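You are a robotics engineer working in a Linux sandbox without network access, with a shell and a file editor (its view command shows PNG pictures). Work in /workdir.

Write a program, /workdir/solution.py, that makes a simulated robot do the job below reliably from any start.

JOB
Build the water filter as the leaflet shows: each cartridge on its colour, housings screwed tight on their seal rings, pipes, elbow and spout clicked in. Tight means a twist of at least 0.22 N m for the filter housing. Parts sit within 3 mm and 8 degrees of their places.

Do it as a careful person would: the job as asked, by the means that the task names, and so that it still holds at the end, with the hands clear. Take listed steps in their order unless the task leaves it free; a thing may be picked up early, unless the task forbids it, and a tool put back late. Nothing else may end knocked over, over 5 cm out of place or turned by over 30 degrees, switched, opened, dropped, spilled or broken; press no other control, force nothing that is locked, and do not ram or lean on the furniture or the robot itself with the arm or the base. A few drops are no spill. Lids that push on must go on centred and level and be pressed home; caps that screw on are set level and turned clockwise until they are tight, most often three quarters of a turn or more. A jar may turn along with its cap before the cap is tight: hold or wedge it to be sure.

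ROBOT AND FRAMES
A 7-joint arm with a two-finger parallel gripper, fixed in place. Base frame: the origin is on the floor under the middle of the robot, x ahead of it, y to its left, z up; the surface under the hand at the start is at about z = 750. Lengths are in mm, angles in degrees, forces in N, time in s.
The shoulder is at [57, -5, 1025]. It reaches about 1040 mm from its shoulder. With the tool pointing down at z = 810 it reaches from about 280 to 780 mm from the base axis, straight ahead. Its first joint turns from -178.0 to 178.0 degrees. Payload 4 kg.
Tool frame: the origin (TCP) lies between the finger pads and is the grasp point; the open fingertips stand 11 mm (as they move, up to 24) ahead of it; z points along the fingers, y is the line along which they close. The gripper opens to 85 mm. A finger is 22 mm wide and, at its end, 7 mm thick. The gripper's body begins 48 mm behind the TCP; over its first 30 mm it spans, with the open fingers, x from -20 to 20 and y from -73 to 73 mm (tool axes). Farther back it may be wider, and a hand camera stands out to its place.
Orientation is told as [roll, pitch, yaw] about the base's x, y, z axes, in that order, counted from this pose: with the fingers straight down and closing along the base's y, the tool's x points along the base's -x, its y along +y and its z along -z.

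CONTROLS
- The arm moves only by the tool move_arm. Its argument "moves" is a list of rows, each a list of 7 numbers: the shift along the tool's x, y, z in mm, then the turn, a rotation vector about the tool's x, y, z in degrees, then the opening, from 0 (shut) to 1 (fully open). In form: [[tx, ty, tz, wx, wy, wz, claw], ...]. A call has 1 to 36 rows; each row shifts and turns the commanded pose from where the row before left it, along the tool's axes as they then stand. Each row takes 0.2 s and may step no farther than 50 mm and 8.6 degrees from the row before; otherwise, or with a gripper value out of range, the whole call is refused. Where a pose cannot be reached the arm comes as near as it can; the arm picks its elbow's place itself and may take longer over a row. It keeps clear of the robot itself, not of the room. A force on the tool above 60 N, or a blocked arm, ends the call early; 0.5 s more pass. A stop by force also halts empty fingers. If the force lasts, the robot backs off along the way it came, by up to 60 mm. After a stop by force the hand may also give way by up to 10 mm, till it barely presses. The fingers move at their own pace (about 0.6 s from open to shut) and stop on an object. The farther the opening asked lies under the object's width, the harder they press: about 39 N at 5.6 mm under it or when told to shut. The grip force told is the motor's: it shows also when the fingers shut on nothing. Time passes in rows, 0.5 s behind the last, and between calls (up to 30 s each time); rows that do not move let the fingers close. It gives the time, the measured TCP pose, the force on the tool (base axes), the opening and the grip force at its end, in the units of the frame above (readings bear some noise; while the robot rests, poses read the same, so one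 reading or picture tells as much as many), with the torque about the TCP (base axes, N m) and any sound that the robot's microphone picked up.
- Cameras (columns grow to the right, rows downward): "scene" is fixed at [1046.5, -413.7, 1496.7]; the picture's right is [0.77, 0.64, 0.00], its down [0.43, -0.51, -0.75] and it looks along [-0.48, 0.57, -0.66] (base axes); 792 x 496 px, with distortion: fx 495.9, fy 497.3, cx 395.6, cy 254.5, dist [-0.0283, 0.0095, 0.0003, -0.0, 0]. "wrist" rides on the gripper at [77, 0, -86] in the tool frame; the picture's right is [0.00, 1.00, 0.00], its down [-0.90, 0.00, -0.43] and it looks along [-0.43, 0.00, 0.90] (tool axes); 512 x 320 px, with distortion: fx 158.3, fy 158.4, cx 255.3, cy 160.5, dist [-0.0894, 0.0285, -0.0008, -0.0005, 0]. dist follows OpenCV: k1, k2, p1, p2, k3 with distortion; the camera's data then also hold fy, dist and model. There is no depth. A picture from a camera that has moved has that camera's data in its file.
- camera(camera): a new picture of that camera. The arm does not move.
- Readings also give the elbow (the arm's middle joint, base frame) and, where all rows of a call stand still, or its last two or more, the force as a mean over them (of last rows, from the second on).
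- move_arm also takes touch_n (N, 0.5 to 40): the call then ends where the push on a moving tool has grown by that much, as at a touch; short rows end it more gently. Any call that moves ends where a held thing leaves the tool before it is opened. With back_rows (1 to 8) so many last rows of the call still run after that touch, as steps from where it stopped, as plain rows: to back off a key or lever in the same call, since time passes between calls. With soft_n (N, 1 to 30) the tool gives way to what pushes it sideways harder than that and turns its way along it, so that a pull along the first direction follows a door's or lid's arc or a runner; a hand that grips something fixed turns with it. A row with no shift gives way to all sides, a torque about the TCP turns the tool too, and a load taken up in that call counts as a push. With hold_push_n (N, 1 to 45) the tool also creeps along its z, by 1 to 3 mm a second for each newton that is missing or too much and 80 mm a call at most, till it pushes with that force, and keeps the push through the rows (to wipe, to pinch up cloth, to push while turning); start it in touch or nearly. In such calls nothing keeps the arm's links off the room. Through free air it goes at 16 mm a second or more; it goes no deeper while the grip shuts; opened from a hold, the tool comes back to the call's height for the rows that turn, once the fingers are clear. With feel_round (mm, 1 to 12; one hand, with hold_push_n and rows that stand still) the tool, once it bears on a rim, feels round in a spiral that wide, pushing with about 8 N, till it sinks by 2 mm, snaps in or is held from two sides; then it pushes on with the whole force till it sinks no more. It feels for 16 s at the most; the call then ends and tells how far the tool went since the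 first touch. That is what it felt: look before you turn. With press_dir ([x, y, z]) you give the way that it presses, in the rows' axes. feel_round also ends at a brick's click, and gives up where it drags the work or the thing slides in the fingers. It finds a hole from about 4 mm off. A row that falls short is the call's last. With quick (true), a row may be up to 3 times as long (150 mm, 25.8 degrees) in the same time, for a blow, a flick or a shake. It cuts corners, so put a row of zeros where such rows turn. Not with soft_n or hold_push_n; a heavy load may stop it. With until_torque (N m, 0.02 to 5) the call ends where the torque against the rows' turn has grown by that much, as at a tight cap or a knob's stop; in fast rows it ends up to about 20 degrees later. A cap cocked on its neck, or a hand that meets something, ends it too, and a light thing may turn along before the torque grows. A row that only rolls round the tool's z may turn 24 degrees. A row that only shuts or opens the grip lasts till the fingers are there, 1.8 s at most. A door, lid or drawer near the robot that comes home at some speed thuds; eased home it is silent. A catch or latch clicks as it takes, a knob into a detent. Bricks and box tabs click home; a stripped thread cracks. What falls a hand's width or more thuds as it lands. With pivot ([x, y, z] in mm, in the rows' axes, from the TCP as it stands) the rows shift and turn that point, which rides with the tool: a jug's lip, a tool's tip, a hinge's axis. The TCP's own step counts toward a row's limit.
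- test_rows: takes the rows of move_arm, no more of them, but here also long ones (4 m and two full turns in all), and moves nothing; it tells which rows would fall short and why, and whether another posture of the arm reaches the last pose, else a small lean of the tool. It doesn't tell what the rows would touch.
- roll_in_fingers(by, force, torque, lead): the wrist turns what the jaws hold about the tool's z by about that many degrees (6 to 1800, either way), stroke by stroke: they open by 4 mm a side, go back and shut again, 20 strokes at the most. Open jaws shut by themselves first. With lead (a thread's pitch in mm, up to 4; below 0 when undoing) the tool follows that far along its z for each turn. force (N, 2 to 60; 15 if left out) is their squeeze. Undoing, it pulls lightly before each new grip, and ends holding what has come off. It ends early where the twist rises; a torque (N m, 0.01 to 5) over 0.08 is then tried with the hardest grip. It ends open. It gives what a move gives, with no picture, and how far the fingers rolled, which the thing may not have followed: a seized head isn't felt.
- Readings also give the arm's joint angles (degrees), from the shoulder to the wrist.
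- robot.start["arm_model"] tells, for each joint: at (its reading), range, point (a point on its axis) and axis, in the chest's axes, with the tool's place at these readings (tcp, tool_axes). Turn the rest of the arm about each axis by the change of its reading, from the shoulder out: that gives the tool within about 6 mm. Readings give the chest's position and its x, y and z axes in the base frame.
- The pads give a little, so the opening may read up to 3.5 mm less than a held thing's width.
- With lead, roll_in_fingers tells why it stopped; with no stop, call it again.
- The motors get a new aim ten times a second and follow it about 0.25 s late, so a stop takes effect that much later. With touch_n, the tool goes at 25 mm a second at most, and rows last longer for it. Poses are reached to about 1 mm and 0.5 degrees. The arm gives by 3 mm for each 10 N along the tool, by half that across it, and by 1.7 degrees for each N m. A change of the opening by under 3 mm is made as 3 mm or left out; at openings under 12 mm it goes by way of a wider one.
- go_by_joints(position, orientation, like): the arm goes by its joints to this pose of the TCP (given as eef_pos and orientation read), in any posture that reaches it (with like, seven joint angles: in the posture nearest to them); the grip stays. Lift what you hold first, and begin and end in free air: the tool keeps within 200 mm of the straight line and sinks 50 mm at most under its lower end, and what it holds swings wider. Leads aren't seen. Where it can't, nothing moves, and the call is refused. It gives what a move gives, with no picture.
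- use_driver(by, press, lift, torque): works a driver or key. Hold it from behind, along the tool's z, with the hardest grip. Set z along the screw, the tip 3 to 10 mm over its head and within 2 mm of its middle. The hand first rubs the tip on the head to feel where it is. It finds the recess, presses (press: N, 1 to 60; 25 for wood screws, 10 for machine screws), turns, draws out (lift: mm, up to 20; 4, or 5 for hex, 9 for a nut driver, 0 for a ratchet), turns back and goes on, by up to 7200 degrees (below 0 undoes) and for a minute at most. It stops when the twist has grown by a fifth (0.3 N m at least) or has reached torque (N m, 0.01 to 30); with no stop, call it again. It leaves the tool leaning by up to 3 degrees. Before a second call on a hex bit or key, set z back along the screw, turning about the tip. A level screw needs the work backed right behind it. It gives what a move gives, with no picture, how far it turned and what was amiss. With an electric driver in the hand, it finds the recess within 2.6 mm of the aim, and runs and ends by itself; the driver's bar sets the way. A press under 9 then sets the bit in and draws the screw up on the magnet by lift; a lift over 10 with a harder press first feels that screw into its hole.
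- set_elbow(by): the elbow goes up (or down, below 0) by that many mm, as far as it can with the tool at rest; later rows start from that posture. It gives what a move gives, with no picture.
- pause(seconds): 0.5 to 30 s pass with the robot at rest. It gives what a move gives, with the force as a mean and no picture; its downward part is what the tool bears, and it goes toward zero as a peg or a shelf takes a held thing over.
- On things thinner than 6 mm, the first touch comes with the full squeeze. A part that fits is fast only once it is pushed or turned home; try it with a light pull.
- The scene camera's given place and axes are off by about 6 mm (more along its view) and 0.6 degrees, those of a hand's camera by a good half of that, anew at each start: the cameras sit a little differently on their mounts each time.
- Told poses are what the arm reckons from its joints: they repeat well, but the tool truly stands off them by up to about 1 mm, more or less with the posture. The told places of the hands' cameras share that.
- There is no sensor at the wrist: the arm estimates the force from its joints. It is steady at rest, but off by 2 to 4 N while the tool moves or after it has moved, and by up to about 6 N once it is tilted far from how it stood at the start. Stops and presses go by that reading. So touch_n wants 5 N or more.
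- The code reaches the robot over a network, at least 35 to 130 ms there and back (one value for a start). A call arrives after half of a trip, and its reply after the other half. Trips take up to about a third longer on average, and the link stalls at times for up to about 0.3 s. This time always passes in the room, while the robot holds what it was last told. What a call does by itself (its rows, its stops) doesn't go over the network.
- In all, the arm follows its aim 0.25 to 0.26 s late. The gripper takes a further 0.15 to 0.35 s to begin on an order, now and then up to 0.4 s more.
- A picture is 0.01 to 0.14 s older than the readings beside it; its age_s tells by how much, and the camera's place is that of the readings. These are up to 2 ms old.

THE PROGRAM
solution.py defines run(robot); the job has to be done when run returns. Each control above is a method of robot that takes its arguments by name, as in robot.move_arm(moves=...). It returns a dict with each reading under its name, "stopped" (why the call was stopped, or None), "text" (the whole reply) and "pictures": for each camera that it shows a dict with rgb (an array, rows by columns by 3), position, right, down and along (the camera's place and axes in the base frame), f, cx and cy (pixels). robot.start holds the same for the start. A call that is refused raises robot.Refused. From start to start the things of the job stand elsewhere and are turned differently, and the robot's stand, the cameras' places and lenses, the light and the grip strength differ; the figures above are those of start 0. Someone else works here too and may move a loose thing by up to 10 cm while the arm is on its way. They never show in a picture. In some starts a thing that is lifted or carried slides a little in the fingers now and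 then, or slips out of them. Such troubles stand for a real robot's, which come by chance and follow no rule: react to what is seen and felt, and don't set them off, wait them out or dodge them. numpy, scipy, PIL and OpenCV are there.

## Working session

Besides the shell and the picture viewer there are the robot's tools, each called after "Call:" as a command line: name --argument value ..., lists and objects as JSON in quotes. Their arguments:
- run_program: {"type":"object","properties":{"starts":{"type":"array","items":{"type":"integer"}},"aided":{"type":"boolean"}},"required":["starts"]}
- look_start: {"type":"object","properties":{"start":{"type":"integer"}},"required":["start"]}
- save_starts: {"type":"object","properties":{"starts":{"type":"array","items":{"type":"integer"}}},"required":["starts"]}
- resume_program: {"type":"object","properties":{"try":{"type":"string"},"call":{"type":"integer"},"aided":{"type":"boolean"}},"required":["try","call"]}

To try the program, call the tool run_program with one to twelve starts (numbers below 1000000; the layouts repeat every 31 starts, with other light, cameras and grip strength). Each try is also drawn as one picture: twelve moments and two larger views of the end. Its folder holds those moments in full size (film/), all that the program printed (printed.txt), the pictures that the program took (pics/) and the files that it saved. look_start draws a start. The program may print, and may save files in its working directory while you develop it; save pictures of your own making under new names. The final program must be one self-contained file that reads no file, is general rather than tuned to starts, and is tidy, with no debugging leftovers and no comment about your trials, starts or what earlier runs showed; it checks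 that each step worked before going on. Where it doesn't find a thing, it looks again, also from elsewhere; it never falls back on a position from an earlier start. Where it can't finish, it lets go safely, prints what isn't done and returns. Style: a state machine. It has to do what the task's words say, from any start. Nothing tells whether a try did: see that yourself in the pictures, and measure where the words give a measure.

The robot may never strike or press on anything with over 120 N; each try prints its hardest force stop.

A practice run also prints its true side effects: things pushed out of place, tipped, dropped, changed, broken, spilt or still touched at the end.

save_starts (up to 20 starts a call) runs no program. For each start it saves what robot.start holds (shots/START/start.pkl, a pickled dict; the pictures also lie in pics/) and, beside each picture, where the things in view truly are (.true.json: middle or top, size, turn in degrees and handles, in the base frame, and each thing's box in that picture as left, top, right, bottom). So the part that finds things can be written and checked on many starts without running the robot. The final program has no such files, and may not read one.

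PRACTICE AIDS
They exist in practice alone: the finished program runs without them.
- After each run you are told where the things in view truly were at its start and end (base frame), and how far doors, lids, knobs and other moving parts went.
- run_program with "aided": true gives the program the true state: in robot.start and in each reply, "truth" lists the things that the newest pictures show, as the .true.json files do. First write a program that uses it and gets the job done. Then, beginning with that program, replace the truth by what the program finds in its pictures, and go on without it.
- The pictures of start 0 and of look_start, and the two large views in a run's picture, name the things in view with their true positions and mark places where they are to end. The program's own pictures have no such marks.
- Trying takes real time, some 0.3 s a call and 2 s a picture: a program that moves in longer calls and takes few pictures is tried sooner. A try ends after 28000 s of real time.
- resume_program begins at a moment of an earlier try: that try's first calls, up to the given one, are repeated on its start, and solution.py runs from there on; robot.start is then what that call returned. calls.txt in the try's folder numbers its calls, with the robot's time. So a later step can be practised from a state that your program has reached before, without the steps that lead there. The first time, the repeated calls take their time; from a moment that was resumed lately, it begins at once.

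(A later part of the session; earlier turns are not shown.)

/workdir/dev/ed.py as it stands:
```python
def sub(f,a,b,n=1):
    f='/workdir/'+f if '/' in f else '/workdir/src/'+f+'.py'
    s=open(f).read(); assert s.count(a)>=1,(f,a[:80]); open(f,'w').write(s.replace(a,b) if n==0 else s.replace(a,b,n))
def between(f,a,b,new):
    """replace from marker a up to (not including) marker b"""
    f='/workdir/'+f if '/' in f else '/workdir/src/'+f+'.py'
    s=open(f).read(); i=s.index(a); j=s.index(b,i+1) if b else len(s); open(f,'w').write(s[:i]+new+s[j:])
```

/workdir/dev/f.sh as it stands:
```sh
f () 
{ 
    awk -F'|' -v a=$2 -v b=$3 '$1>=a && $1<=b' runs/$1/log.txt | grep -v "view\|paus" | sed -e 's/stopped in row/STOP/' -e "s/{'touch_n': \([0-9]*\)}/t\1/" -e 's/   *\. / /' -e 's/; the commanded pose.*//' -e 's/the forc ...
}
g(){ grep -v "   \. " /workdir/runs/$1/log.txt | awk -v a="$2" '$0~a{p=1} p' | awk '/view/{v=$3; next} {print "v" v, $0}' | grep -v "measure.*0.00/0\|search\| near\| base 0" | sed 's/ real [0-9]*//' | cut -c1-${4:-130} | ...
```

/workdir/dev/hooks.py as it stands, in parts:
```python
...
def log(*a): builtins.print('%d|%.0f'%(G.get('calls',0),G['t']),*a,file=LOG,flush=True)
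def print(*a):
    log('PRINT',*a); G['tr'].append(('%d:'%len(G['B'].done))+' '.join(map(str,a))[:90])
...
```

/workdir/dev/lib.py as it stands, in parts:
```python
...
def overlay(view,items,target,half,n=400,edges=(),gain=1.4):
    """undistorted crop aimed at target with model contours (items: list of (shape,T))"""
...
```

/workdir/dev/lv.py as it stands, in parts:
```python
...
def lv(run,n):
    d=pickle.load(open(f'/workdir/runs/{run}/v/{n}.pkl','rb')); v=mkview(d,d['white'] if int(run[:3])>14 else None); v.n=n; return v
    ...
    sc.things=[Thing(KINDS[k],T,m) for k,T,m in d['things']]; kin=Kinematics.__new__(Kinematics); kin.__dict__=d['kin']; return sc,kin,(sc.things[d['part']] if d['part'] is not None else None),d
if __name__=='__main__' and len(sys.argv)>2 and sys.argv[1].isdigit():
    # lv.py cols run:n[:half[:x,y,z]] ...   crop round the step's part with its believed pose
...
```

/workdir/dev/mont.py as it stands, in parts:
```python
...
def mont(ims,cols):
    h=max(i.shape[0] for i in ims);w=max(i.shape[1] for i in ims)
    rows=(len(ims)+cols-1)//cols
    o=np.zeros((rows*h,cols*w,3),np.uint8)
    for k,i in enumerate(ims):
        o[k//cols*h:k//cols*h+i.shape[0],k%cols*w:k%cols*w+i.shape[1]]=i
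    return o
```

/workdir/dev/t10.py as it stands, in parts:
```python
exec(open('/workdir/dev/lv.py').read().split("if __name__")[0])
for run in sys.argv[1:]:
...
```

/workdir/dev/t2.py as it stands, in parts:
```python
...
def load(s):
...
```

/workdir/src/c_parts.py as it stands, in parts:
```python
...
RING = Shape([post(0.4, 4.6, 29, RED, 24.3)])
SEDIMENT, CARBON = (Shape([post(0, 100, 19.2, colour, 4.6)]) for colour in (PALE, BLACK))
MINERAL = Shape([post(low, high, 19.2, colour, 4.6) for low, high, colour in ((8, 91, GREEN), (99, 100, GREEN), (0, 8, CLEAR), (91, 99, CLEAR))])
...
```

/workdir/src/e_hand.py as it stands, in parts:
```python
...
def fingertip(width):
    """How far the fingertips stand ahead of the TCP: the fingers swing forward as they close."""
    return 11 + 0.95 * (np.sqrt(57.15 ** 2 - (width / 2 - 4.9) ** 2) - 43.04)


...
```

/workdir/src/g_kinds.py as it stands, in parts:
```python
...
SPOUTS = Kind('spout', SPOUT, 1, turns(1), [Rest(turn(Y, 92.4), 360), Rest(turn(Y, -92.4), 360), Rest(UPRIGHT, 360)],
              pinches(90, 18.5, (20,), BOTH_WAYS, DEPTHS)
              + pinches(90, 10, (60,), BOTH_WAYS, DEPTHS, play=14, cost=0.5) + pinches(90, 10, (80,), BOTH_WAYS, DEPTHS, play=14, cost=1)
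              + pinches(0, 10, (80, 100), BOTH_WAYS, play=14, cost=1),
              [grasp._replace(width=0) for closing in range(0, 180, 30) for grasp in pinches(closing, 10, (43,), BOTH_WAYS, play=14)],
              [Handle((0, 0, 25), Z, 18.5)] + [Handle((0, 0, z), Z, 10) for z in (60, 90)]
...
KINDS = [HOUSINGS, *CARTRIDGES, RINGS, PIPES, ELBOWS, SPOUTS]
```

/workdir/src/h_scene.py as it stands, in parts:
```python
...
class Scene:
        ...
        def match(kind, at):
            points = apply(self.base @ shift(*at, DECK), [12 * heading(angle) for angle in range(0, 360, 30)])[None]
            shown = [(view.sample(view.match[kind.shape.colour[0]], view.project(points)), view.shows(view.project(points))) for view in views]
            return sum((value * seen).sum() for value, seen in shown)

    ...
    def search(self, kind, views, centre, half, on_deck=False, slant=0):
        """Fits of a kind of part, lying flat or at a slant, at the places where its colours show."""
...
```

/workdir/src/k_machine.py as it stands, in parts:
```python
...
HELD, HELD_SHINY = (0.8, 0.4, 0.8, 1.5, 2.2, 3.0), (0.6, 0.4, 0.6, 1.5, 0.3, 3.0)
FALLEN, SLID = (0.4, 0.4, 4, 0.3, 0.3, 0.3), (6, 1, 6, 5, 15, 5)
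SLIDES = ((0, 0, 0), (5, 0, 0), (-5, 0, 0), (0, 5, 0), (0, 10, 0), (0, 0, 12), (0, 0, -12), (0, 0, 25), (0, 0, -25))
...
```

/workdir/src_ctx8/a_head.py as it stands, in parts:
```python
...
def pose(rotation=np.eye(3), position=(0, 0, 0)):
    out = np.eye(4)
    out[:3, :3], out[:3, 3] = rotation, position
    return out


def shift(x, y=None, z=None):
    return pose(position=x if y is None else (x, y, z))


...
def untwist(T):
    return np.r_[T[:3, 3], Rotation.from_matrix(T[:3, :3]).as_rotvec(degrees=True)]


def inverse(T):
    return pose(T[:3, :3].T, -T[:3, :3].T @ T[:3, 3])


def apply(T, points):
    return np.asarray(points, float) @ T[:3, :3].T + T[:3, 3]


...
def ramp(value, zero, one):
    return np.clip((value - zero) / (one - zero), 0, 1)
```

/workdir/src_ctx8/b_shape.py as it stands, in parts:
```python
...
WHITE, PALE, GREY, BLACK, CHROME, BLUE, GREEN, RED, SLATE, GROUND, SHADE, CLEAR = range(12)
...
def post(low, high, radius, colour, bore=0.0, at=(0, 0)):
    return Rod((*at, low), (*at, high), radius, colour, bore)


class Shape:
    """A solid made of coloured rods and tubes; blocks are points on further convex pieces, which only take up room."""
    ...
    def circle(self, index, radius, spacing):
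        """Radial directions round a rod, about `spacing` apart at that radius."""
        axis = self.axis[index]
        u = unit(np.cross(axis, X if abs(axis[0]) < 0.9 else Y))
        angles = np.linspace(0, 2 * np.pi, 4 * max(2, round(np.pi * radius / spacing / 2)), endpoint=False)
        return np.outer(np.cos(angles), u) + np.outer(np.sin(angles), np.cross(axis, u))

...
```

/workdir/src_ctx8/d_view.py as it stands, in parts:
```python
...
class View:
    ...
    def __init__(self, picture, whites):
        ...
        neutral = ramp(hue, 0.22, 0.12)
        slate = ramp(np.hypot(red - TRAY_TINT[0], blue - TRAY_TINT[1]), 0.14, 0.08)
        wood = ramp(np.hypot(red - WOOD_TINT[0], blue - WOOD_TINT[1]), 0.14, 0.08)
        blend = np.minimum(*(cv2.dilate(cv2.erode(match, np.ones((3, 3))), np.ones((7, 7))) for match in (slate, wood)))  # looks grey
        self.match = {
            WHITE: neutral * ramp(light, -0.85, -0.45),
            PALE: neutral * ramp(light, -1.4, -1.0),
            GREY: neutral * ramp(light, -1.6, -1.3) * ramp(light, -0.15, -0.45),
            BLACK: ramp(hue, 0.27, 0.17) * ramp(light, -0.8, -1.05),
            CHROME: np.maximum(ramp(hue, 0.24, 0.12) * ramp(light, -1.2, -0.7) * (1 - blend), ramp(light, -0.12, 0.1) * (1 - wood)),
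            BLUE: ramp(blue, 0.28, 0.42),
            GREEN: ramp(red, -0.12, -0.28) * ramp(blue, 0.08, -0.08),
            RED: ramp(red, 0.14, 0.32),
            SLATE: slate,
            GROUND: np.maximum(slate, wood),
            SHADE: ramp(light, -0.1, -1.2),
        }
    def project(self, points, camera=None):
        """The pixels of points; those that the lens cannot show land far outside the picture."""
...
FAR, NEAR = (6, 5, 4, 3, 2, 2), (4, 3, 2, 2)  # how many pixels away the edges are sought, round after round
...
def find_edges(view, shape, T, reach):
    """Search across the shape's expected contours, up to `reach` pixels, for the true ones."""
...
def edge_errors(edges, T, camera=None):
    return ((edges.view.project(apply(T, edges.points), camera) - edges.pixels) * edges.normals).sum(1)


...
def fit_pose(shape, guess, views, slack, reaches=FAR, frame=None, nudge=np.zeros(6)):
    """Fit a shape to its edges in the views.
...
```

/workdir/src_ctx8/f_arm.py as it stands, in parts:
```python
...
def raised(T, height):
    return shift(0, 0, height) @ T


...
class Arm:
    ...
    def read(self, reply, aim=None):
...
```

View /workdir/dev/z.png

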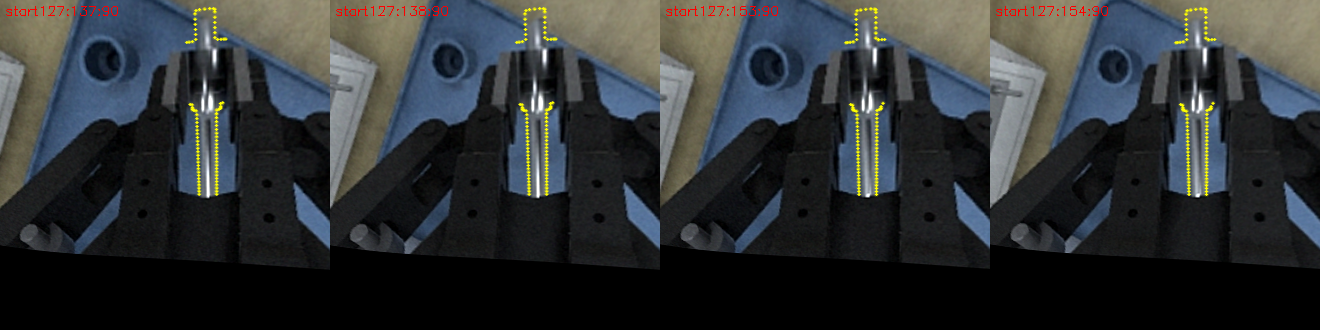

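```bash
cd /workdir; . dev/f.sh; f 023_start140 1150 1196 100 | grep -v base; python3 dev/lv.py 5 023_start140:172:90 023_start140:188:90 023_start140:204:90 023_start140:206:60 023_start140:207:60 023_start140:208:60 023_start140:244:110 023_start140:247:110 023_start140:286:110 023_start140:287:110
```

```text
1151  inhand 0.82/82    [-1.3 -0.0 -1.0 -0.0 -0.0 0.1]
1152 move 3 t9 p [681.9 164.7 840.4] F [1.4 -0.7 1.8] Mz 0.32 w 20.0   
1154 move 3  p [682.1 164.9 838.0] F [2.0 -1.6 2.2] Mz 0.45 w 20.0   
1155 move 3  p [682.3 164.9 838.0] F [1.1 -1.9 5.7] Mz 0.51 w 20.0   
1156 move 3  p [682.3 164.9 837.9] F [0.2 -2.3 9.6] Mz 0.46 w 20.0   
1157 move 3  p [682.2 164.9 837.7] F [-0.3 -2.2 12.8] Mz 0.48 w 20.0   
1158 move 16  p [682.8 165.2 837.1] F [3.8 0.6 11.5] Mz 0.20 w 20.0   
1159 move 16  p [682.8 165.6 836.9] F [1.9 -1.2 11.2] Mz 0.13 w 20.0   
1160 move 4  p [683.1 165.7 837.1] F [2.1 -1.3 6.2] Mz 0.17 w 20.0   
1161 move 3  p [683.1 165.7 837.1] F [2.6 -1.1 4.7] Mz 0.18 w 20.0   
1162 move 3 t11 p [681.8 164.8 846.0] F [0.8 -1.9 0.1] Mz 0.22 w 20.0   
1164  inhand 0.77/83 loose 0.78   [-1.3 -0.0 -1.0 -0.0 -0.0 0.1]
1165 move 2 t9 p [684.5 166.3 841.5] F [0.9 -1.2 1.3] Mz 0.22 w 20.0   
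1167 move 3  p [684.1 166.2 837.9] F [2.7 -2.2 0.5] Mz 0.42 w 20.0   
1168 move 3  p [684.9 166.3 837.1] F [2.1 -0.6 3.4] Mz 0.18 w 20.0   
1169 move 3  p [685.1 166.4 837.0] F [0.6 -1.4 8.0] Mz 0.20 w 20.0   
1170 move 3  p [684.8 166.3 836.9] F [2.2 -1.0 10.4] Mz 0.16 w 20.0   
1171 move 16  p [685.1 167.1 836.1] F [2.9 -1.3 10.0] Mz 0.15 w 20.0   
1172 move 3  p [685.4 167.2 835.8] F [1.9 -0.3 12.8] Mz 0.12 w 20.0   
1173 move 16  p [686.5 167.7 834.8] F [3.1 1.8 11.3] Mz -0.09 w 20.0   
1174 move 4  p [686.7 167.8 834.9] F [0.7 -0.0 6.3] Mz -0.01 w 20.0   
1175 move 3  p [686.6 167.8 835.0] F [3.3 0.3 3.2] Mz -0.01 w 20.0   
1176 move 3 t11 p [685.1 167.0 846.5] F [1.2 -1.5 -0.6] Mz 0.08 w 20.0   
1178  inhand 0.65/83 loose 0.65   [-1.3 -0.0 -1.0 -0.0 -0.0 0.1]
1179 move 3 t9 p [680.1 164.8 840.7] F [0.1 -2.3 0.1] Mz 0.26 w 20.0   
1181 move 3  p [679.9 164.3 837.4] F [1.0 -0.9 -0.1] Mz 0.08 w 20.0   
1182 move 3  p [680.7 164.2 836.9] F [1.5 -0.6 3.8] Mz 0.15 w 20.0   
1183 move 3  p [680.5 164.2 836.8] F [3.3 -1.2 5.8] Mz 0.22 w 20.0   
1184 move 3  p [680.5 164.3 836.7] F [1.1 -2.3 10.0] Mz 0.21 w 20.0   
1185 move 16  p [681.0 164.8 836.3] F [1.1 -2.8 11.7] Mz 0.37 w 20.0   
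1186 move 16  p [678.5 163.5 829.2] F [-1.2 -3.2 1.8] Mz 0.21 w 20.0   
1187 move 3  p [678.5 163.5 829.1] F [-3.9 -3.5 5.5] Mz 0.23 w 20.0   
1188 move 3  p [677.9 163.4 827.3] F [-2.9 -3.3 7.9] Mz 0.35 w 20.0   
1189 move 3  p [677.8 163.4 827.2] F [-3.6 -3.3 10.6] Mz 0.29 w 20.0   
1190 move 3  p [677.6 163.4 827.0] F [-3.4 -4.1 14.3] Mz 0.31 w 20.0   
1191 move 3  p [677.5 163.3 826.9] F [-2.6 -4.1 17.4] Mz 0.30 w 20.0   
1192 move 3  p [675.2 163.5 820.2] F [-3.1 -2.0 15.2] Mz 0.31 w 19.2   
1193 move 4  p [675.7 163.6 820.5] F [-4.3 -2.8 7.7] Mz 0.36 w 19.2   
1194 move 3  p [676.1 163.6 820.7] F [-0.2 -1.1 0.9] Mz 0.36 w 19.2   
1195 move 1  p [677.6 163.6 821.3] F [0.4 -1.6 1.2] Mz 0.29 w 39.6   
1196 move 4  p [650.0 147.6 853.1] F [1.2 -2.1 0.6] Mz 0.29 w 39.3   
1196 CHECK 12 spout real 2865
```

View /workdir/dev/z.png

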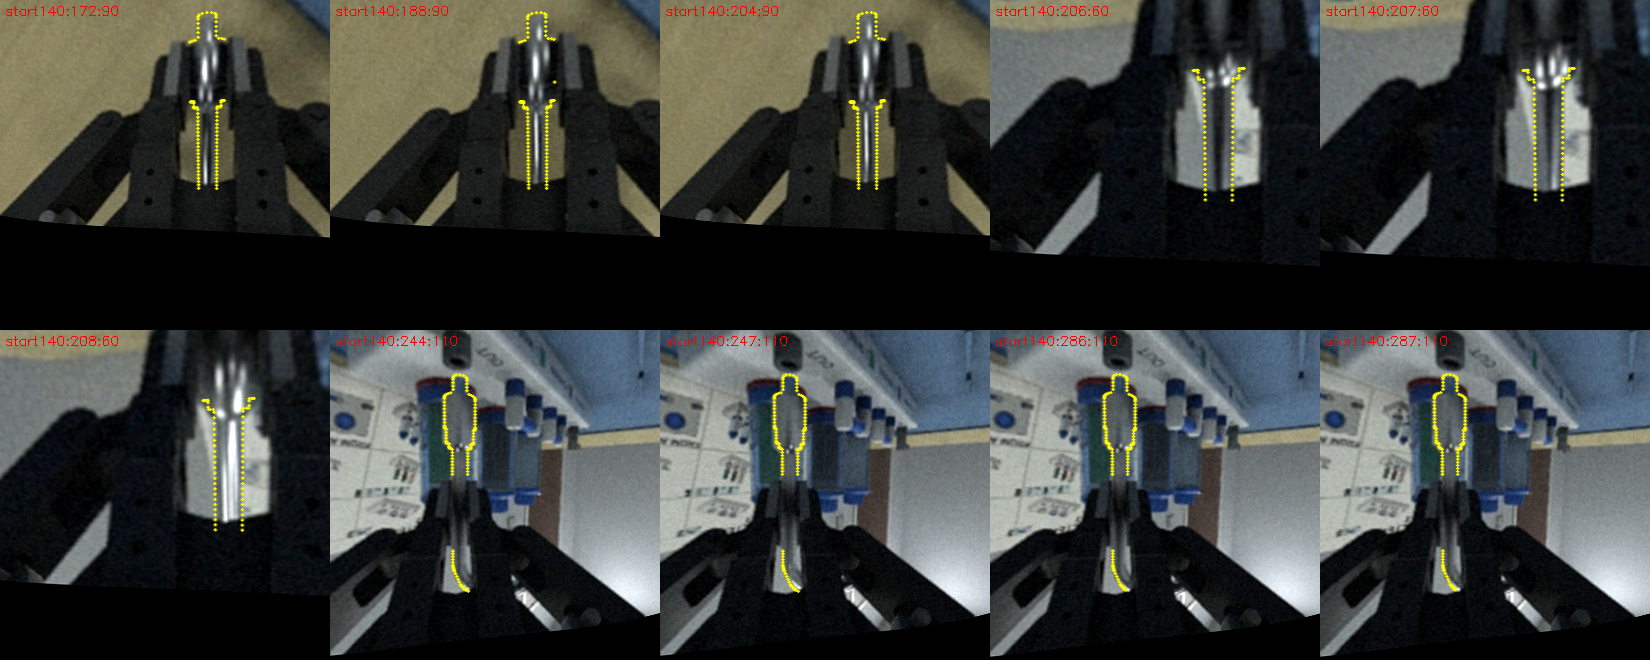

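```bash
cd /workdir; . dev/f.sh; f 023_start127 896 915 130; f 023_start127 934 940; ls runs/023_start127 runs/023_start127/film; tail -3 runs/023_start127/calls.txt | cut -c1-300; cat runs/023_start127/film/*wrist*.json 2>/dev/null | tail -30 | tr -d '\n ' | cut -c1-900
```

```text
896  measure spout 0.64/481 moved [-0.6 -0.3 0.1] at [861.6 11.8 765.7] up [-1.0, -0.01, -0.07]
896  near 0.64/162 [-0.8 -0.1 -0.2]
897 move 1  p [884.1 -17.4 802.8] F [0.3 -3.5 1.4] Mz 0.39 w 28.8   
898 move 3 t9 p [891.1 -19.9 788.3] F [-1.0 -1.2 4.1] Mz 0.29 w 28.8   
899 move 1  p [891.0 -19.8 788.3] F [-0.5 -0.9 4.0] Mz 0.07 w 19.9   
900 move 2  p [891.0 -19.8 788.3] F [-0.3 -0.9 4.1] Mz 0.09 w 19.9   
901 move 8 t11 p [890.9 -19.7 827.7] F [1.1 -1.0 0.1] Mz 0.33 w 19.9   
901 CARRY 12 spout real 2134
904 move 7 t11 p [890.6 -19.5 857.2] F [1.2 -1.8 -0.5] Mz 0.50 w 19.9   
906  inhand 0.55/86 loose 0.79 again 0.60 0.74 SLID [-4.8 0.2 -1.7 -0.6 17.5 -0.1]
906 PRINT CARRY: the part sits too badly in the fingers
906 RECOVER 12 spout real 2141
907 move 6 t11 p [890.7 -20.3 882.8] F [0.3 -2.3 -1.1] Mz 0.52 w 19.9   
908 move 4  p [890.3 -20.1 967.8] F [0.2 -1.3 -0.6] Mz 0.56 w 19.9   
909 move 5  p [840.0 -22.5 932.8] F [0.9 0.1 0.2] Mz 0.26 w 19.9   
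910 move 10 t15 p [874.8 -22.2 859.1] F [0.0 -1.7 3.6] Mz 0.21 w 19.9   ['out of reach, approached as far as the arm can: row 7 (r
910 PRINT RECOVER: a move ended early: out of reach
910 RECOVER 12 spout real 2155
911 move 5 t11 p [872.6 -21.9 883.8] F [-0.1 -4.0 -0.3] Mz 0.26 w 19.9   
912 move 3  p [845.8 -22.3 935.9] F [0.1 -1.3 1.0] Mz 0.09 w 19.9   
913 move 6  p [840.2 -22.9 933.7] F [-0.8 -1.6 1.5] Mz 0.25 w 19.9   
914 move 10 t15 p [874.0 -22.4 859.4] F [1.6 -1.2 2.4] Mz 0.45 w 19.9   ['out of reach, approached as far as the arm can: row 7 (r
914 PRINT RECOVER: a move ended early: out of reach
914 RECOVER 12 spout real 2169
915 move 5 t11 p [872.1 -22.2 883.4] F [1.6 -1.9 -0.8] Mz 0.37 w 19.9   
934 move 10 t15 p [874.7 -21.7 858.1] F [-0.2 -1.7 3.5] Mz 0.30 w 19.9   ['out of reach, approached as far as the arm can: row 7 (
934 PRINT RECOVER: a move ended early: out of reach
934 GIVE_UP 12 spout real 2243
934 PRINT Not done: spout
934 RECOVER 12 spout real 2243
935 move 5 t11 p [872.1 -21.3 883.4] F [-0.3 -0.7 -1.8] Mz 0.13 w 19.9   
936 move 3  p [844.8 -21.0 936.1] F [-0.6 -2.0 2.0] Mz 0.43 w 19.9   
937 move 16  p [839.2 -23.0 934.5] F [-0.4 -1.1 1.7] Mz 0.22 w 19.9   
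938 move 10 t15 p [871.6 -22.6 866.2] F [-0.9 -1.0 2.6] Mz 0.23 w 19.9   ['out of reach, approached as far as the arm can: row 6 (
938 PRINT GIVE_UP: a move ended early: out of reach
runs/023_start127:
calls.txt
film
film.png
log.txt
pics
printed.txt
solution.py
v

runs/023_start127/film:
00_0s.png
01_47s.png
02_100s.png
03_158s.png
04_246s.png
05_339s.png
06_528s.png
07_687s.png
08_848s.png
09_1045s.png
10_1228s.png
11_1505s.png
936 1497.0 s move_arm
937 1500.9 s move_arm
938 1504.7 s move_arm
```

View /workdir/runs/023_start127/film.png

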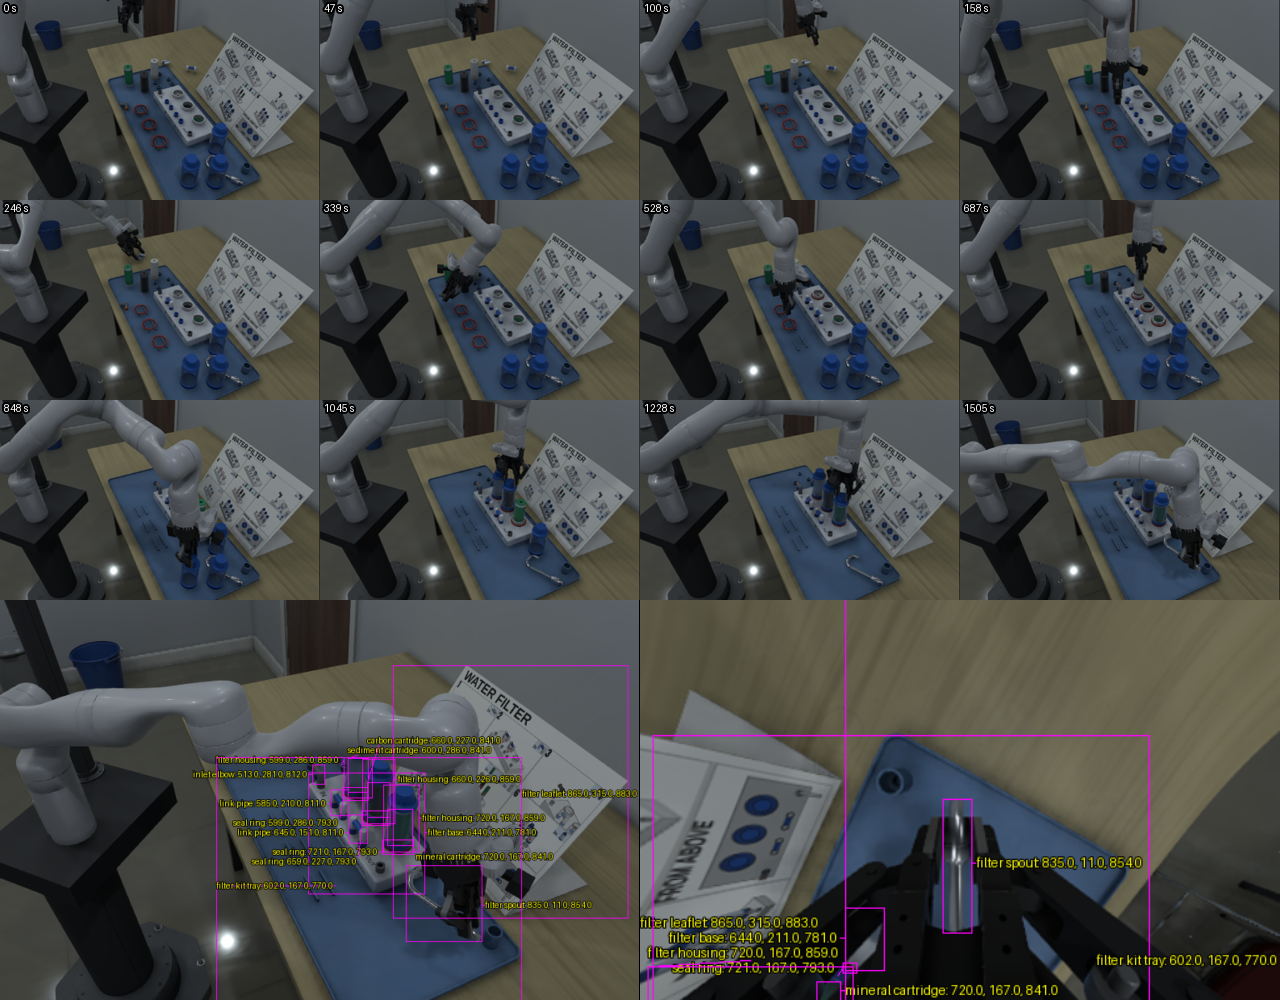

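```bash
cd /workdir; cat > dev/t12.py <<'E'
import re,sys,glob,numpy as np
kind=sys.argv[1]
for f in sorted(sum([glob.glob(f'/workdir/runs/{p}*/log.txt') for p in sys.argv[2:]],[])):
    L=open(f).read().split('\n'); plan=''
    for i,l in enumerate(L):
        if ' plan ' in l: plan=l
        if re.search(r' CARRY \d+ .*'+kind,l): c=i
        if re.search(r' SEAT \d+ .*'+kind,l):
            j=next(k for k in range(i+1,len(L)) if re.search(r'\d [A-Z_]{4,} ',L[k]))
            ih=[x for x in L[c:j] if 'inhand' in x]; mv=[x for x in L[i:j] if '. move' in x]
            P=lambda x:np.array(re.search(r'p \[(.*?)\]',x).group(1).split(),float)
            hov=[x for x in mv if "'touch_n': 9" in x]; sn=[x for x in mv if 'snap' in x]
            r=P(hov[-1]); u=r[:2]/np.hypot(*r[:2]); e=P(mv[-3])-P(hov[1])
            print(f.split('/')[3][:3],f.split('/')[3][9:],re.search(r'w\d+ gc.*',plan).group(0)[:30],'tries',len(hov)-1,'snap' if sn else '----','end r%.1f t%.1f z%.1f'%(e[:2]@u,np.cross(np.r_[u,0],e)[2],e[2]),'sup',' '.join(x.split()[2][:4] for x in ih[:3]),re.search(r'\[.*\]',ih[0]).group(0)[:15],re.search(r'\[.*\]',ih[2]).group(0)[:15],L[j].split()[1])
E
python3 dev/t12.py spout 021 022 023
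```

```text
021 12403 w18 gc1.1 lean 32>59 r 892>701 tries 1 snap end r0.3 t-0.8 z-16.8 sup 0.61 0.56 0.54 [-0.5 -0.1 -0.4 [-0.0 0.0 -0.0  CHECK
022 124 w10 gc1.1 lean 40>45 r 918>701 tries 2 snap end r1.1 t-0.1 z-20.5 sup 0.78 0.62 0.51 [-1.3 0.8 -0.8  [0.0 0.0 0.0 0. CHECK
022 129 w10 gc1.0 lean 15>14 r 763>577 tries 2 snap end r-0.8 t-2.1 z-17.3 sup 0.62 0.77 0.56 [0.5 0.1 -0.1 - [0.0 0.0 0.0 0. CHECK
022 138 w10 gc1.6 lean 28>59 r 841>662 tries 2 snap end r2.2 t-3.2 z-19.1 sup 0.72 0.52 0.46 [-2.3 0.6 0.2 - [-0.0 -0.0 0.0  CHECK
022 148 w18 gc1.1 lean 47>44 r 708>716 tries 1 snap end r2.2 t-0.3 z-19.0 sup 0.39 0.31 0.24 [0.0 0.0 0.0 0. [0.0 0.0 0.0 0. CHECK
023 125 w18 gc1.1 lean 32>59 r 758>754 tries 1 snap end r-1.3 t0.0 z-15.8 sup 0.68 0.81 0.71 [-1.5 0.3 -1.0  [-0.5 -0.5 -0.6 CHECK
023 132 w18 gc0.6 lean 44>45 r 650>707 tries 1 snap end r1.4 t0.7 z-18.1 sup 0.44 0.42 0.42 [-0.0 0.0 -0.0  [-0.0 0.0 -0.0  CHECK
023 133 w18 gc1.1 lean 47>44 r 569>693 tries 1 ---- end r1.4 t-0.5 z-19.5 sup 0.44 0.75 0.72 [-0.0 0.0 -0.0  [-0.0 0.0 -0.0  CHECK
023 140 w18 gc1.1 lean 47>45 r 716>702 tries 3 ---- end r-5.9 t0.3 z-19.7 sup 0.52 0.74 0.82 [0.0 -0.0 0.0 0 [-1.3 -0.0 -1.0 CHECK
023 140 w10 gc0.5 lean 52>59 r 765>718 tries 7 ---- end r-0.7 t-3.8 z-11.8 sup 0.64 0.57 0.61 [-0.6 0.7 0.1 0 [0.0 -0.0 0.0 0 PRINT
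023 140 w10 gc0.5 lean 52>59 r 763>718 tries 2 snap end r0.8 t3.9 z-17.5 sup 0.62 0.60 0.66 [0.5 0.7 0.7 0. [0.0 0.0 0.0 0. CHECK
023 141 w10 gc1.6 lean 40>45 r 896>691 tries 1 snap end r0.5 t0.3 z-16.9 sup 0.78 0.56 0.51 [0.1 0.3 0.1 -0 [0.0 0.0 0.0 0. CHECK
023 145 w18 gc1.1 lean 47>44 r 706>657 tries 1 ---- end r0.2 t-0.6 z-11.1 sup 0.29 0.62 0.52 [-1.1 0.6 -2.5  [-0.0 -0.0 -0.0 CHECKTraceback (most recent call last):
  File "/workdir/dev/t12.py", line 13, in <module>
    r=P(hov[-1]); u=r[:2]/np.hypot(*r[:2]); e=P(mv[-3])-P(hov[1])
                                                ~~^^^^
IndexError: list index out of range
```

```bash
cd /workdir; . dev/f.sh; g 023_start145 "NEXT_STEP 7" 24 130; n=$(grep -m1 "SEAT 7" runs/023_start145/log.txt | cut -d'|' -f1); f 023_start145 $n $((n+34)) 100 | grep -v "base\|inhand"
```

```text
v 439|633 NEXT_STEP 7 carbon cartridge
v 439|633 LOCATE 7 carbon cartridge
v82 446|641  measure carbon cartridge 0.69/167 moved [-0.1 0.4 -0.0] at [414.9 612.6 804.6] up [-0.0, 0.0, 1.0]
v82 446|641 PLAN 7 carbon cartridge
v82 446|641  plan carbon cartridge seat yaw -14 cost 0.2 w38 gc0.0 lean 15>15 r 734>692
v82 446|641 PICK 7 carbon cartridge
v83 451|648  measure carbon cartridge 0.71/241 moved [-0.1 -0.0 0.0] at [414.8 612.6 804.6] up [-0.0, 0.0, 1.0]
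v83 456|654 CARRY 7 carbon cartridge
v85 461|659  inhand 0.23/73 loose 0.55 again 0.13 0.44  [0.0 0.0 -0.0 0.0 0.0 0.0]
v85 464|667 SEAT 7 carbon cartridge
v86 466|668  inhand 0.12/76 loose 0.47   [0.0 0.0 -0.0 0.0 0.0 0.0]
v87 469|670  inhand 0.25/75 loose 0.56   [0.0 0.0 -0.0 0.0 0.0 0.0]
v88 481|689  inhand 0.31/74 loose 0.58   [0.0 0.0 -0.0 0.0 0.0 0.0]
v89 494|708  inhand 0.30/77 loose 0.59   [0.0 0.0 -0.0 0.0 0.0 0.0]
v90 506|726  inhand 0.33/75 loose 0.67   [0.0 0.0 -0.0 0.0 0.0 0.0]
v91 519|746  inhand 0.32/75 loose 0.71   [0.0 0.0 -0.0 0.0 0.0 0.0]
v92 533|767  inhand 0.26/77 loose 0.63   [0.0 0.0 -0.0 0.0 0.0 0.0]
v93 546|786  inhand 0.31/81 loose 0.55   [0.0 0.0 -0.0 0.0 0.0 0.0]
v93 557|805 PRINT SEAT: the carbon cartridge does not go into its seat
v93 557|805 RECOVER 7 carbon cartridge
v93 561|817 SET_DOWN 7 carbon cartridge
v94 563|818  inhand 0.19/73 loose 0.52   [0.0 0.0 -0.0 0.0 0.0 0.0]
v94 571|830 SURVEY 7 carbon cartridge
v104 603|864 NEXT_STEP 7 carbon cartridge
464 move 5 t15 p [577.9 381.8 922.9] F [-0.3 -0.7 0.2] Mz -0.08 w 38.5   
464 SEAT 7 carbon cartridge real 1135
467 move 3 t9 p [576.8 381.0 913.7] F [-0.8 0.3 0.1] Mz -0.19 w 38.5   
470 move 2 t9 p [577.3 380.7 908.3] F [0.0 1.0 -1.4] Mz -0.02 w 38.5   
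472 move 3  p [577.2 381.0 905.9] F [-0.8 0.4 -0.3] Mz 0.04 w 38.5   
473 move 3  p [577.4 381.2 903.5] F [-2.6 1.1 2.3] Mz -0.04 w 38.5   
474 move 3  p [576.7 380.9 903.3] F [-2.0 0.8 6.2] Mz -0.01 w 38.5   
475 move 16  p [576.5 381.4 903.2] F [0.8 -0.0 4.9] Mz -0.17 w 38.5   
476 move 16  p [576.4 381.1 903.3] F [-1.6 0.7 6.9] Mz -0.22 w 38.5   
477 move 3  p [576.7 381.4 903.3] F [-2.2 -0.6 2.4] Mz -0.22 w 38.5   
478 move 3  p [576.8 381.4 904.1] F [-2.1 -1.0 0.7] Mz -0.20 w 38.5   
479 move 2 t11 p [576.5 380.9 913.8] F [0.9 -1.8 -0.3] Mz -0.02 w 38.5   
482 move 2 t9 p [575.9 381.1 909.4] F [1.9 0.4 0.5] Mz -0.12 w 38.5   
484 move 3  p [575.7 381.2 906.6] F [1.6 1.4 2.7] Mz -0.02 w 38.5   
485 move 3  p [575.5 381.1 903.8] F [1.8 1.5 1.9] Mz 0.00 w 38.5   
486 move 3  p [575.6 381.1 903.5] F [1.1 1.2 6.4] Mz -0.05 w 38.5   
487 move 16  p [575.5 380.8 903.6] F [-0.2 -0.1 4.7] Mz -0.17 w 38.5   
488 move 3  p [575.1 380.7 903.6] F [0.4 0.7 6.8] Mz -0.22 w 38.5   
489 move 16  p [575.2 380.4 903.4] F [-0.1 0.8 9.6] Mz -0.16 w 38.5   
490 move 4  p [575.4 380.7 903.4] F [0.5 0.6 4.9] Mz -0.14 w 38.5   
491 move 3  p [575.4 380.7 903.4] F [0.6 0.8 3.6] Mz -0.16 w 38.5   
492 move 3 t11 p [574.3 380.5 912.4] F [1.9 0.3 -0.1] Mz -0.08 w 38.5   
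495 move 2 t9 p [577.3 381.0 909.1] F [-1.8 -0.6 -0.5] Mz 0.08 w 38.5   
497 move 3  p [577.7 381.4 906.5] F [-1.8 -1.5 0.5] Mz -0.09 w 38.5   
498 move 3  p [577.8 381.3 903.8] F [-0.8 -1.3 0.8] Mz 0.06 w 38.5   
```

```bash
cd /workdir; . dev/f.sh; grep -E "CARRY 7|inhand|SEAT 7|PRINT|CHECK 7| plan " runs/023_start145/log.txt | awk -F'|' '$1>600 && $1<1100' | grep -A2 -E "CARRY|plan" | cut -c1-100 | head -24; python3 dev/lv.py 4 023_start145:83:70 023_start145:84:70 023_start145:85:70 023_start145:87:70
```

```text
610|877  plan carbon cartridge seat yaw -14 cost 0.2 w38 gc0.0 lean 15>14 r 735>693
620|890 CARRY 7 carbon cartridge real 1623
625|895  inhand 0.30/74 loose 0.73 again 0.27 0.67 SLID [-12.0 0.2 1.4 0.5 -32.8 1.8]
628|904 SEAT 7 carbon cartridge real 1642
--
786|1092  plan carbon cartridge seat yaw 14 cost 3.3 w38 gc0.0 lean 35>59 r 685>686
791|1105  plan carbon cartridge seat yaw 14 cost 3.1 w38 gc0.0 lean 38>59 r 685>686
802|1124 PRINT PICK: the carbon cartridge slipped out of the fingers
842|1171  plan carbon cartridge seat yaw 14 cost 4.2 w38 gc1.2 lean 34>59 r 699>679
852|1190 CARRY 7 carbon cartridge real 1971
857|1194  inhand 0.59/133 loose 0.80 again 0.61 0.88 SLID [-9.9 0.1 9.9 -0.3 -1.5 0.3]
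861|1209 SEAT 7 carbon cartridge real 1996
--
999|1426  plan carbon cartridge seat yaw 14 cost 4.2 w38 gc1.2 lean 34>59 r 701>679
1009|1445 CARRY 7 carbon cartridge real 2418
1014|1450  inhand 0.54/136 loose 0.76 again 0.63 0.69  [-0.4 0.8 0.8 -1.5 -2.4 -0.2]
1017|1461 SEAT 7 carbon cartridge real 2443
--
1049|1502  plan mineral cartridge seat yaw 165 cost 0.0 w38 gc0.0 lean 0>0 r 564>719
1061|1516  inhand 0.83/112    [-0.0 0.4 0.1 0.2 -0.5 0.2]
1066|1527  inhand 0.83/115    [-0.1 0.2 0.5 0.1 0.2 0.1]
--
1096|1559  plan housing seat yaw 0 cost 0.1 w33 gc0.0 lean 10>9 r 641>681
```

View /workdir/dev/z.png

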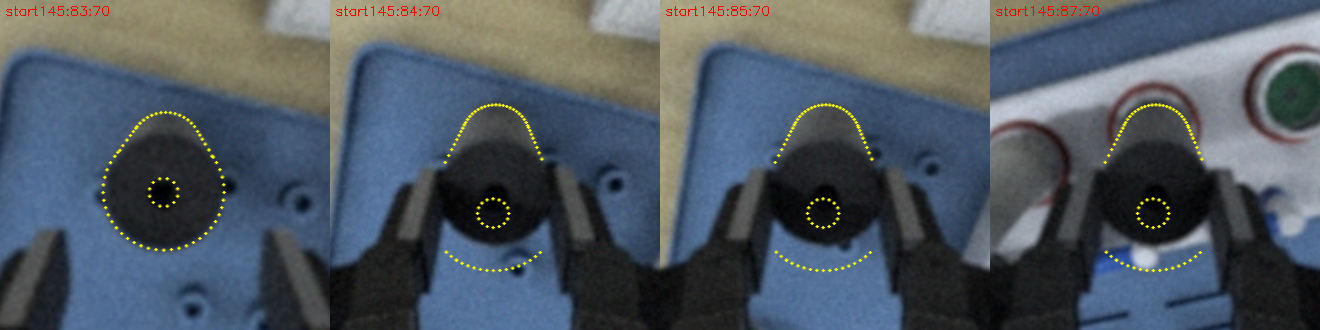

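```bash
cd /workdir; cat > dev/t13.py <<'E'
exec(open('/workdir/dev/lv.py').read().split("if __name__")[0])
ims=[]
for a in sys.argv[1:]:
    run,n=a.split(':'); v=lv(run,n); k,g=v.d['load']; sh=KINDS[k].shape; T=v.tool@g
    F=[fit_pose(sh,raised(T,-d),[v],FALLEN,NEAR) for d in (0,6,12,18,26)]
    print(a,['%.2f/%d dz%.1f'%(f.support,f.sought,(f.pose-T)[2,3]) for f in F])
    f=max(F,key=lambda f:f.support); c=apply(T,sh.middle)
    ims.append(overlay(v,[(sh,f.pose)],c,70,n=400,gain=1.6))
    e=find_edges(v,sh,f.pose,2); err=edge_errors(e,f.pose)
    im=cv2.cvtColor(np.uint8(v.match[sh.colour[0]]*255*(.5+.5*v.free)),cv2.COLOR_GRAY2BGR); p=v.project(c).astype(int); im=cv2.resize(im,None,fx=4,fy=4)
    for q,w,r in zip(e.pixels,e.weights,err): cv2.circle(im,tuple(np.int32(q*4+1.5)),2,(0,255,0) if w>.5 and abs(r)<1 else (0,0,255) if w>.5 else (255,0,0),-1)
    ims.append(cv2.getRectSubPix(im,(400,400),(float(p[0]*4),float(p[1]*4+60))))
cv2.imwrite('dev/z.png',mont(ims,4))
E
python3 dev/t13.py 023_start145:84 023_start145:85 023_start145:87 023_start145:91
```

```text
023_start145:84 ['0.16/73 dz-3.0', '0.50/68 dz-16.0', '0.50/68 dz-16.2', '0.52/68 dz-16.4', '0.50/69 dz-16.8']
023_start145:85 ['0.10/73 dz-1.4', '0.37/68 dz-15.5', '0.40/68 dz-15.8', '0.38/69 dz-15.9', '0.38/68 dz-16.5']
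023_start145:87 ['0.52/67 dz-15.0', '0.54/67 dz-15.3', '0.52/69 dz-15.7', '0.52/69 dz-16.0', '0.52/69 dz-16.3']
023_start145:91 ['0.53/66 dz-15.1', '0.56/68 dz-15.6', '0.52/69 dz-15.9', '0.52/69 dz-16.2', '0.52/69 dz-16.6']
```

View /workdir/dev/z.png

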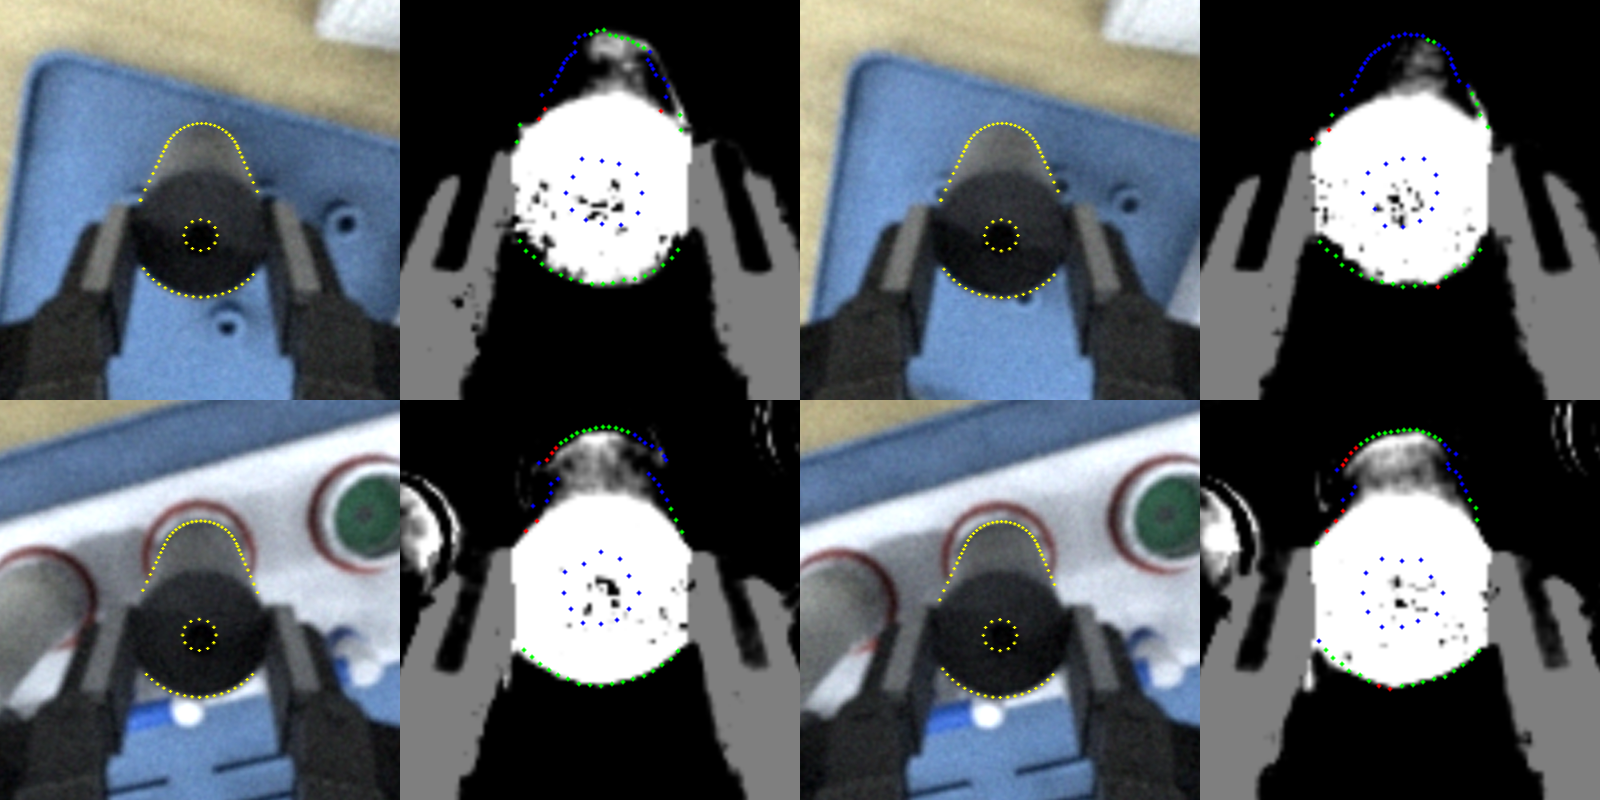

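```bash
cd /workdir; python3 - <<'E'
exec(open('/workdir/dev/ed.py').read())
sub('d_view',"BLACK: ramp(hue, 0.27, 0.17) * ramp(light, -0.8, -1.05),","BLACK: ramp(hue, 0.27, 0.17) * ramp(light, -0.55, -0.85),")
sub('c_parts',"SEDIMENT, CARBON = (Shape([post(0, 100, 19.2, colour, 4.6)]) for colour in (PALE, BLACK))","SEDIMENT, CARBON = Shape([post(0, 100, 19.2, PALE, 4.6)]), Shape([post(0, 100, 19.2, BLACK)])")
E
python3 dev/t13.py 023_start145:84 023_start145:85 023_start145:87 023_start145:91
cat > dev/t14.py <<'E'
# in-hand statistics over logged views
exec(open('/workdir/dev/lv.py').read().split("if __name__")[0])
import glob
out=[]
for run in sys.argv[2:]:
    for n in sorted(int(f.split('/')[-1][:-4]) for f in glob.glob(f'/workdir/runs/{run}/v/[0-9]*.pkl')):
        if 'load' not in pickle.load(open(f'/workdir/runs/{run}/v/{n}.pkl','rb')): continue
        v=lv(run,n); k,g=v.d['load']; sh=KINDS[k].shape; T=v.tool@g; pads=v.tool@shift(0,0,fingertip(v.width)-6)
        f=fit_pose(sh,T,[v],HELD_SHINY if KINDS[k] is SPOUTS else HELD,NEAR,pads); mv=np.linalg.norm((f.pose-T)[:3,3])
        r=dict(run=run,n=n,k=k,state=v.d['state'],nom=f.support,mv=mv,sought=f.sought,up=T[2,2])
        if f.support<.8 or mv>5:
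            a=max((fit_pose(sh,raised(T,-d),[v],FALLEN,NEAR) for d in (6,12,18,26)),key=lambda f:f.support)
            b=max((fit_pose(sh,T,[v],SLID,frame=pads,nudge=np.array([x,0,z,0,t,0])) for x,z,t in SLIDES),key=lambda f:f.support)
            r.update(fal=a.support,dz=(a.pose-T)[2,3],tur=b.support,tw=untwist(inverse(pads)@b.pose@inverse(T)@pads))
        out.append(r)
pickle.dump(out,open(sys.argv[1],'wb'))
E
python3 dev/t14.py /tmp/ih1.pkl 023_start145 023_start140 023_start125 022_start129 022_start148 017_start98 017_start109 017_start115 & python3 dev/t14.py /tmp/ih2.pkl 023_start127 023_start132 023_start133 023_start141 023_start150 022_start124 022_start138 017_start119 015_start37 015_start88 015_start34; wait
cat > dev/t15.py <<'E'
import pickle,numpy as np
R=sum([pickle.load(open(f'/tmp/ih{i}.pkl','rb')) for i in (1,2)],[]); N=['hou','sed','car','min','rin','pip','elb','spo']
print(len(R),'views'); print({N[k]:np.percentile([r['nom'] for r in R if r['k']==k],[3,20,50]).round(2).tolist() for k in range(8)})
for r in R:
    if 'fal' in r and (r['fal']>r['nom']+.12 and r['dz']<-3 or r['tur']>r['nom']+.25 and r['k']!=7): print(r['run'][1:3],r['run'][9:],r['n'],N[r['k']],r['state'][:4],'up%.1f nom %.2f/%d mv%.0f fal %.2f dz%.0f tur %.2f'%(r['up'],r['nom'],r['sought'],r['mv'],r['fal'],r['dz'],r['tur']),r['tw'][[0,2,4]].round().astype(int))
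E
python3 dev/t15.py | head -90
```

```text
023_start145:84 ['0.57/57 dz-3.6', '0.91/56 dz-15.8', '0.91/56 dz-16.0', '0.91/56 dz-16.3', '0.91/56 dz-16.7']
023_start145:85 ['0.55/58 dz-3.1', '0.85/56 dz-15.2', '0.85/56 dz-15.5', '0.85/56 dz-15.8', '0.84/56 dz-16.1']
023_start145:87 ['0.74/57 dz-14.5', '0.73/55 dz-15.2', '0.73/55 dz-15.5', '0.73/55 dz-15.8', '0.72/57 dz-16.1']
023_start145:91 ['0.52/57 dz-2.5', '0.74/54 dz-15.3', '0.75/56 dz-15.7', '0.72/57 dz-16.0', '0.72/57 dz-16.5']
910 views
{'hou': [0.78, 0.91, 0.96], 'sed': [0.66, 0.78, 0.85], 'car': [0.44, 0.79, 0.9], 'min': [0.68, 0.73, 0.79], 'rin': [0.89, 0.94, 0.96], 'pip': [0.74, 0.84, 0.88], 'elb': [0.58, 0.72, 0.8], 'spo': [0.28, 0.48, 0.6]}
23 145 84 car carr up1.0 nom 0.61/56 mv1 fal 0.91 dz-16 tur 0.93 [-3 14 -1]
23 145 85 car carr up1.0 nom 0.54/56 mv1 fal 0.85 dz-16 tur 0.88 [-1 11 -2]
23 145 86 car seat up1.0 nom 0.43/58 mv3 fal 0.81 dz-15 tur 0.83 [-6 17  2]
23 145 87 car seat up1.0 nom 0.43/59 mv3 fal 0.73 dz-16 tur 0.79 [-4 15  1]
23 145 88 car seat up1.0 nom 0.46/58 mv3 fal 0.80 dz-15 tur 0.76 [-1 12  0]
23 145 90 car seat up1.0 nom 0.40/58 mv2 fal 0.73 dz-16 tur 0.76 [-5 16  3]
23 145 91 car seat up1.0 nom 0.54/59 mv3 fal 0.75 dz-16 tur 0.79 [-3 14  1]
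23 145 92 car seat up1.0 nom 0.44/58 mv3 fal 0.78 dz-15 tur 0.80 [-2 13  0]
23 145 93 car seat up1.0 nom 0.49/62 mv6 fal 0.44 dz-16 tur 0.79 [ 1 11  1]
23 145 94 car set_ up1.0 nom 0.53/56 mv1 fal 0.93 dz-16 tur 0.89 [-3 14 -2]
22 129 149 spo carr up1.0 nom 0.62/46 mv1 fal 0.83 dz-13 tur 0.85 [-1 -1  3]
22 148 160 spo seat up1.0 nom 0.24/88 mv1 fal 0.38 dz-20 tur 0.69 [-2 -7 11]
17 98 77 elb seat up1.0 nom 0.58/85 mv1 fal 0.58 dz0 tur 0.85 [-5  5 25]
15 37 88 sed set_ up1.0 nom 0.32/104 mv7 fal 0.27 dz-1 tur 0.98 [-17  13 -10]
15 37 112 car carr up1.0 nom 0.75/73 mv6 fal 0.99 dz-18 tur 1.00 [ 2 17 -1]
15 37 116 car seat up1.0 nom 0.60/79 mv2 fal 0.62 dz-1 tur 0.89 [  8  -2 -11]
```

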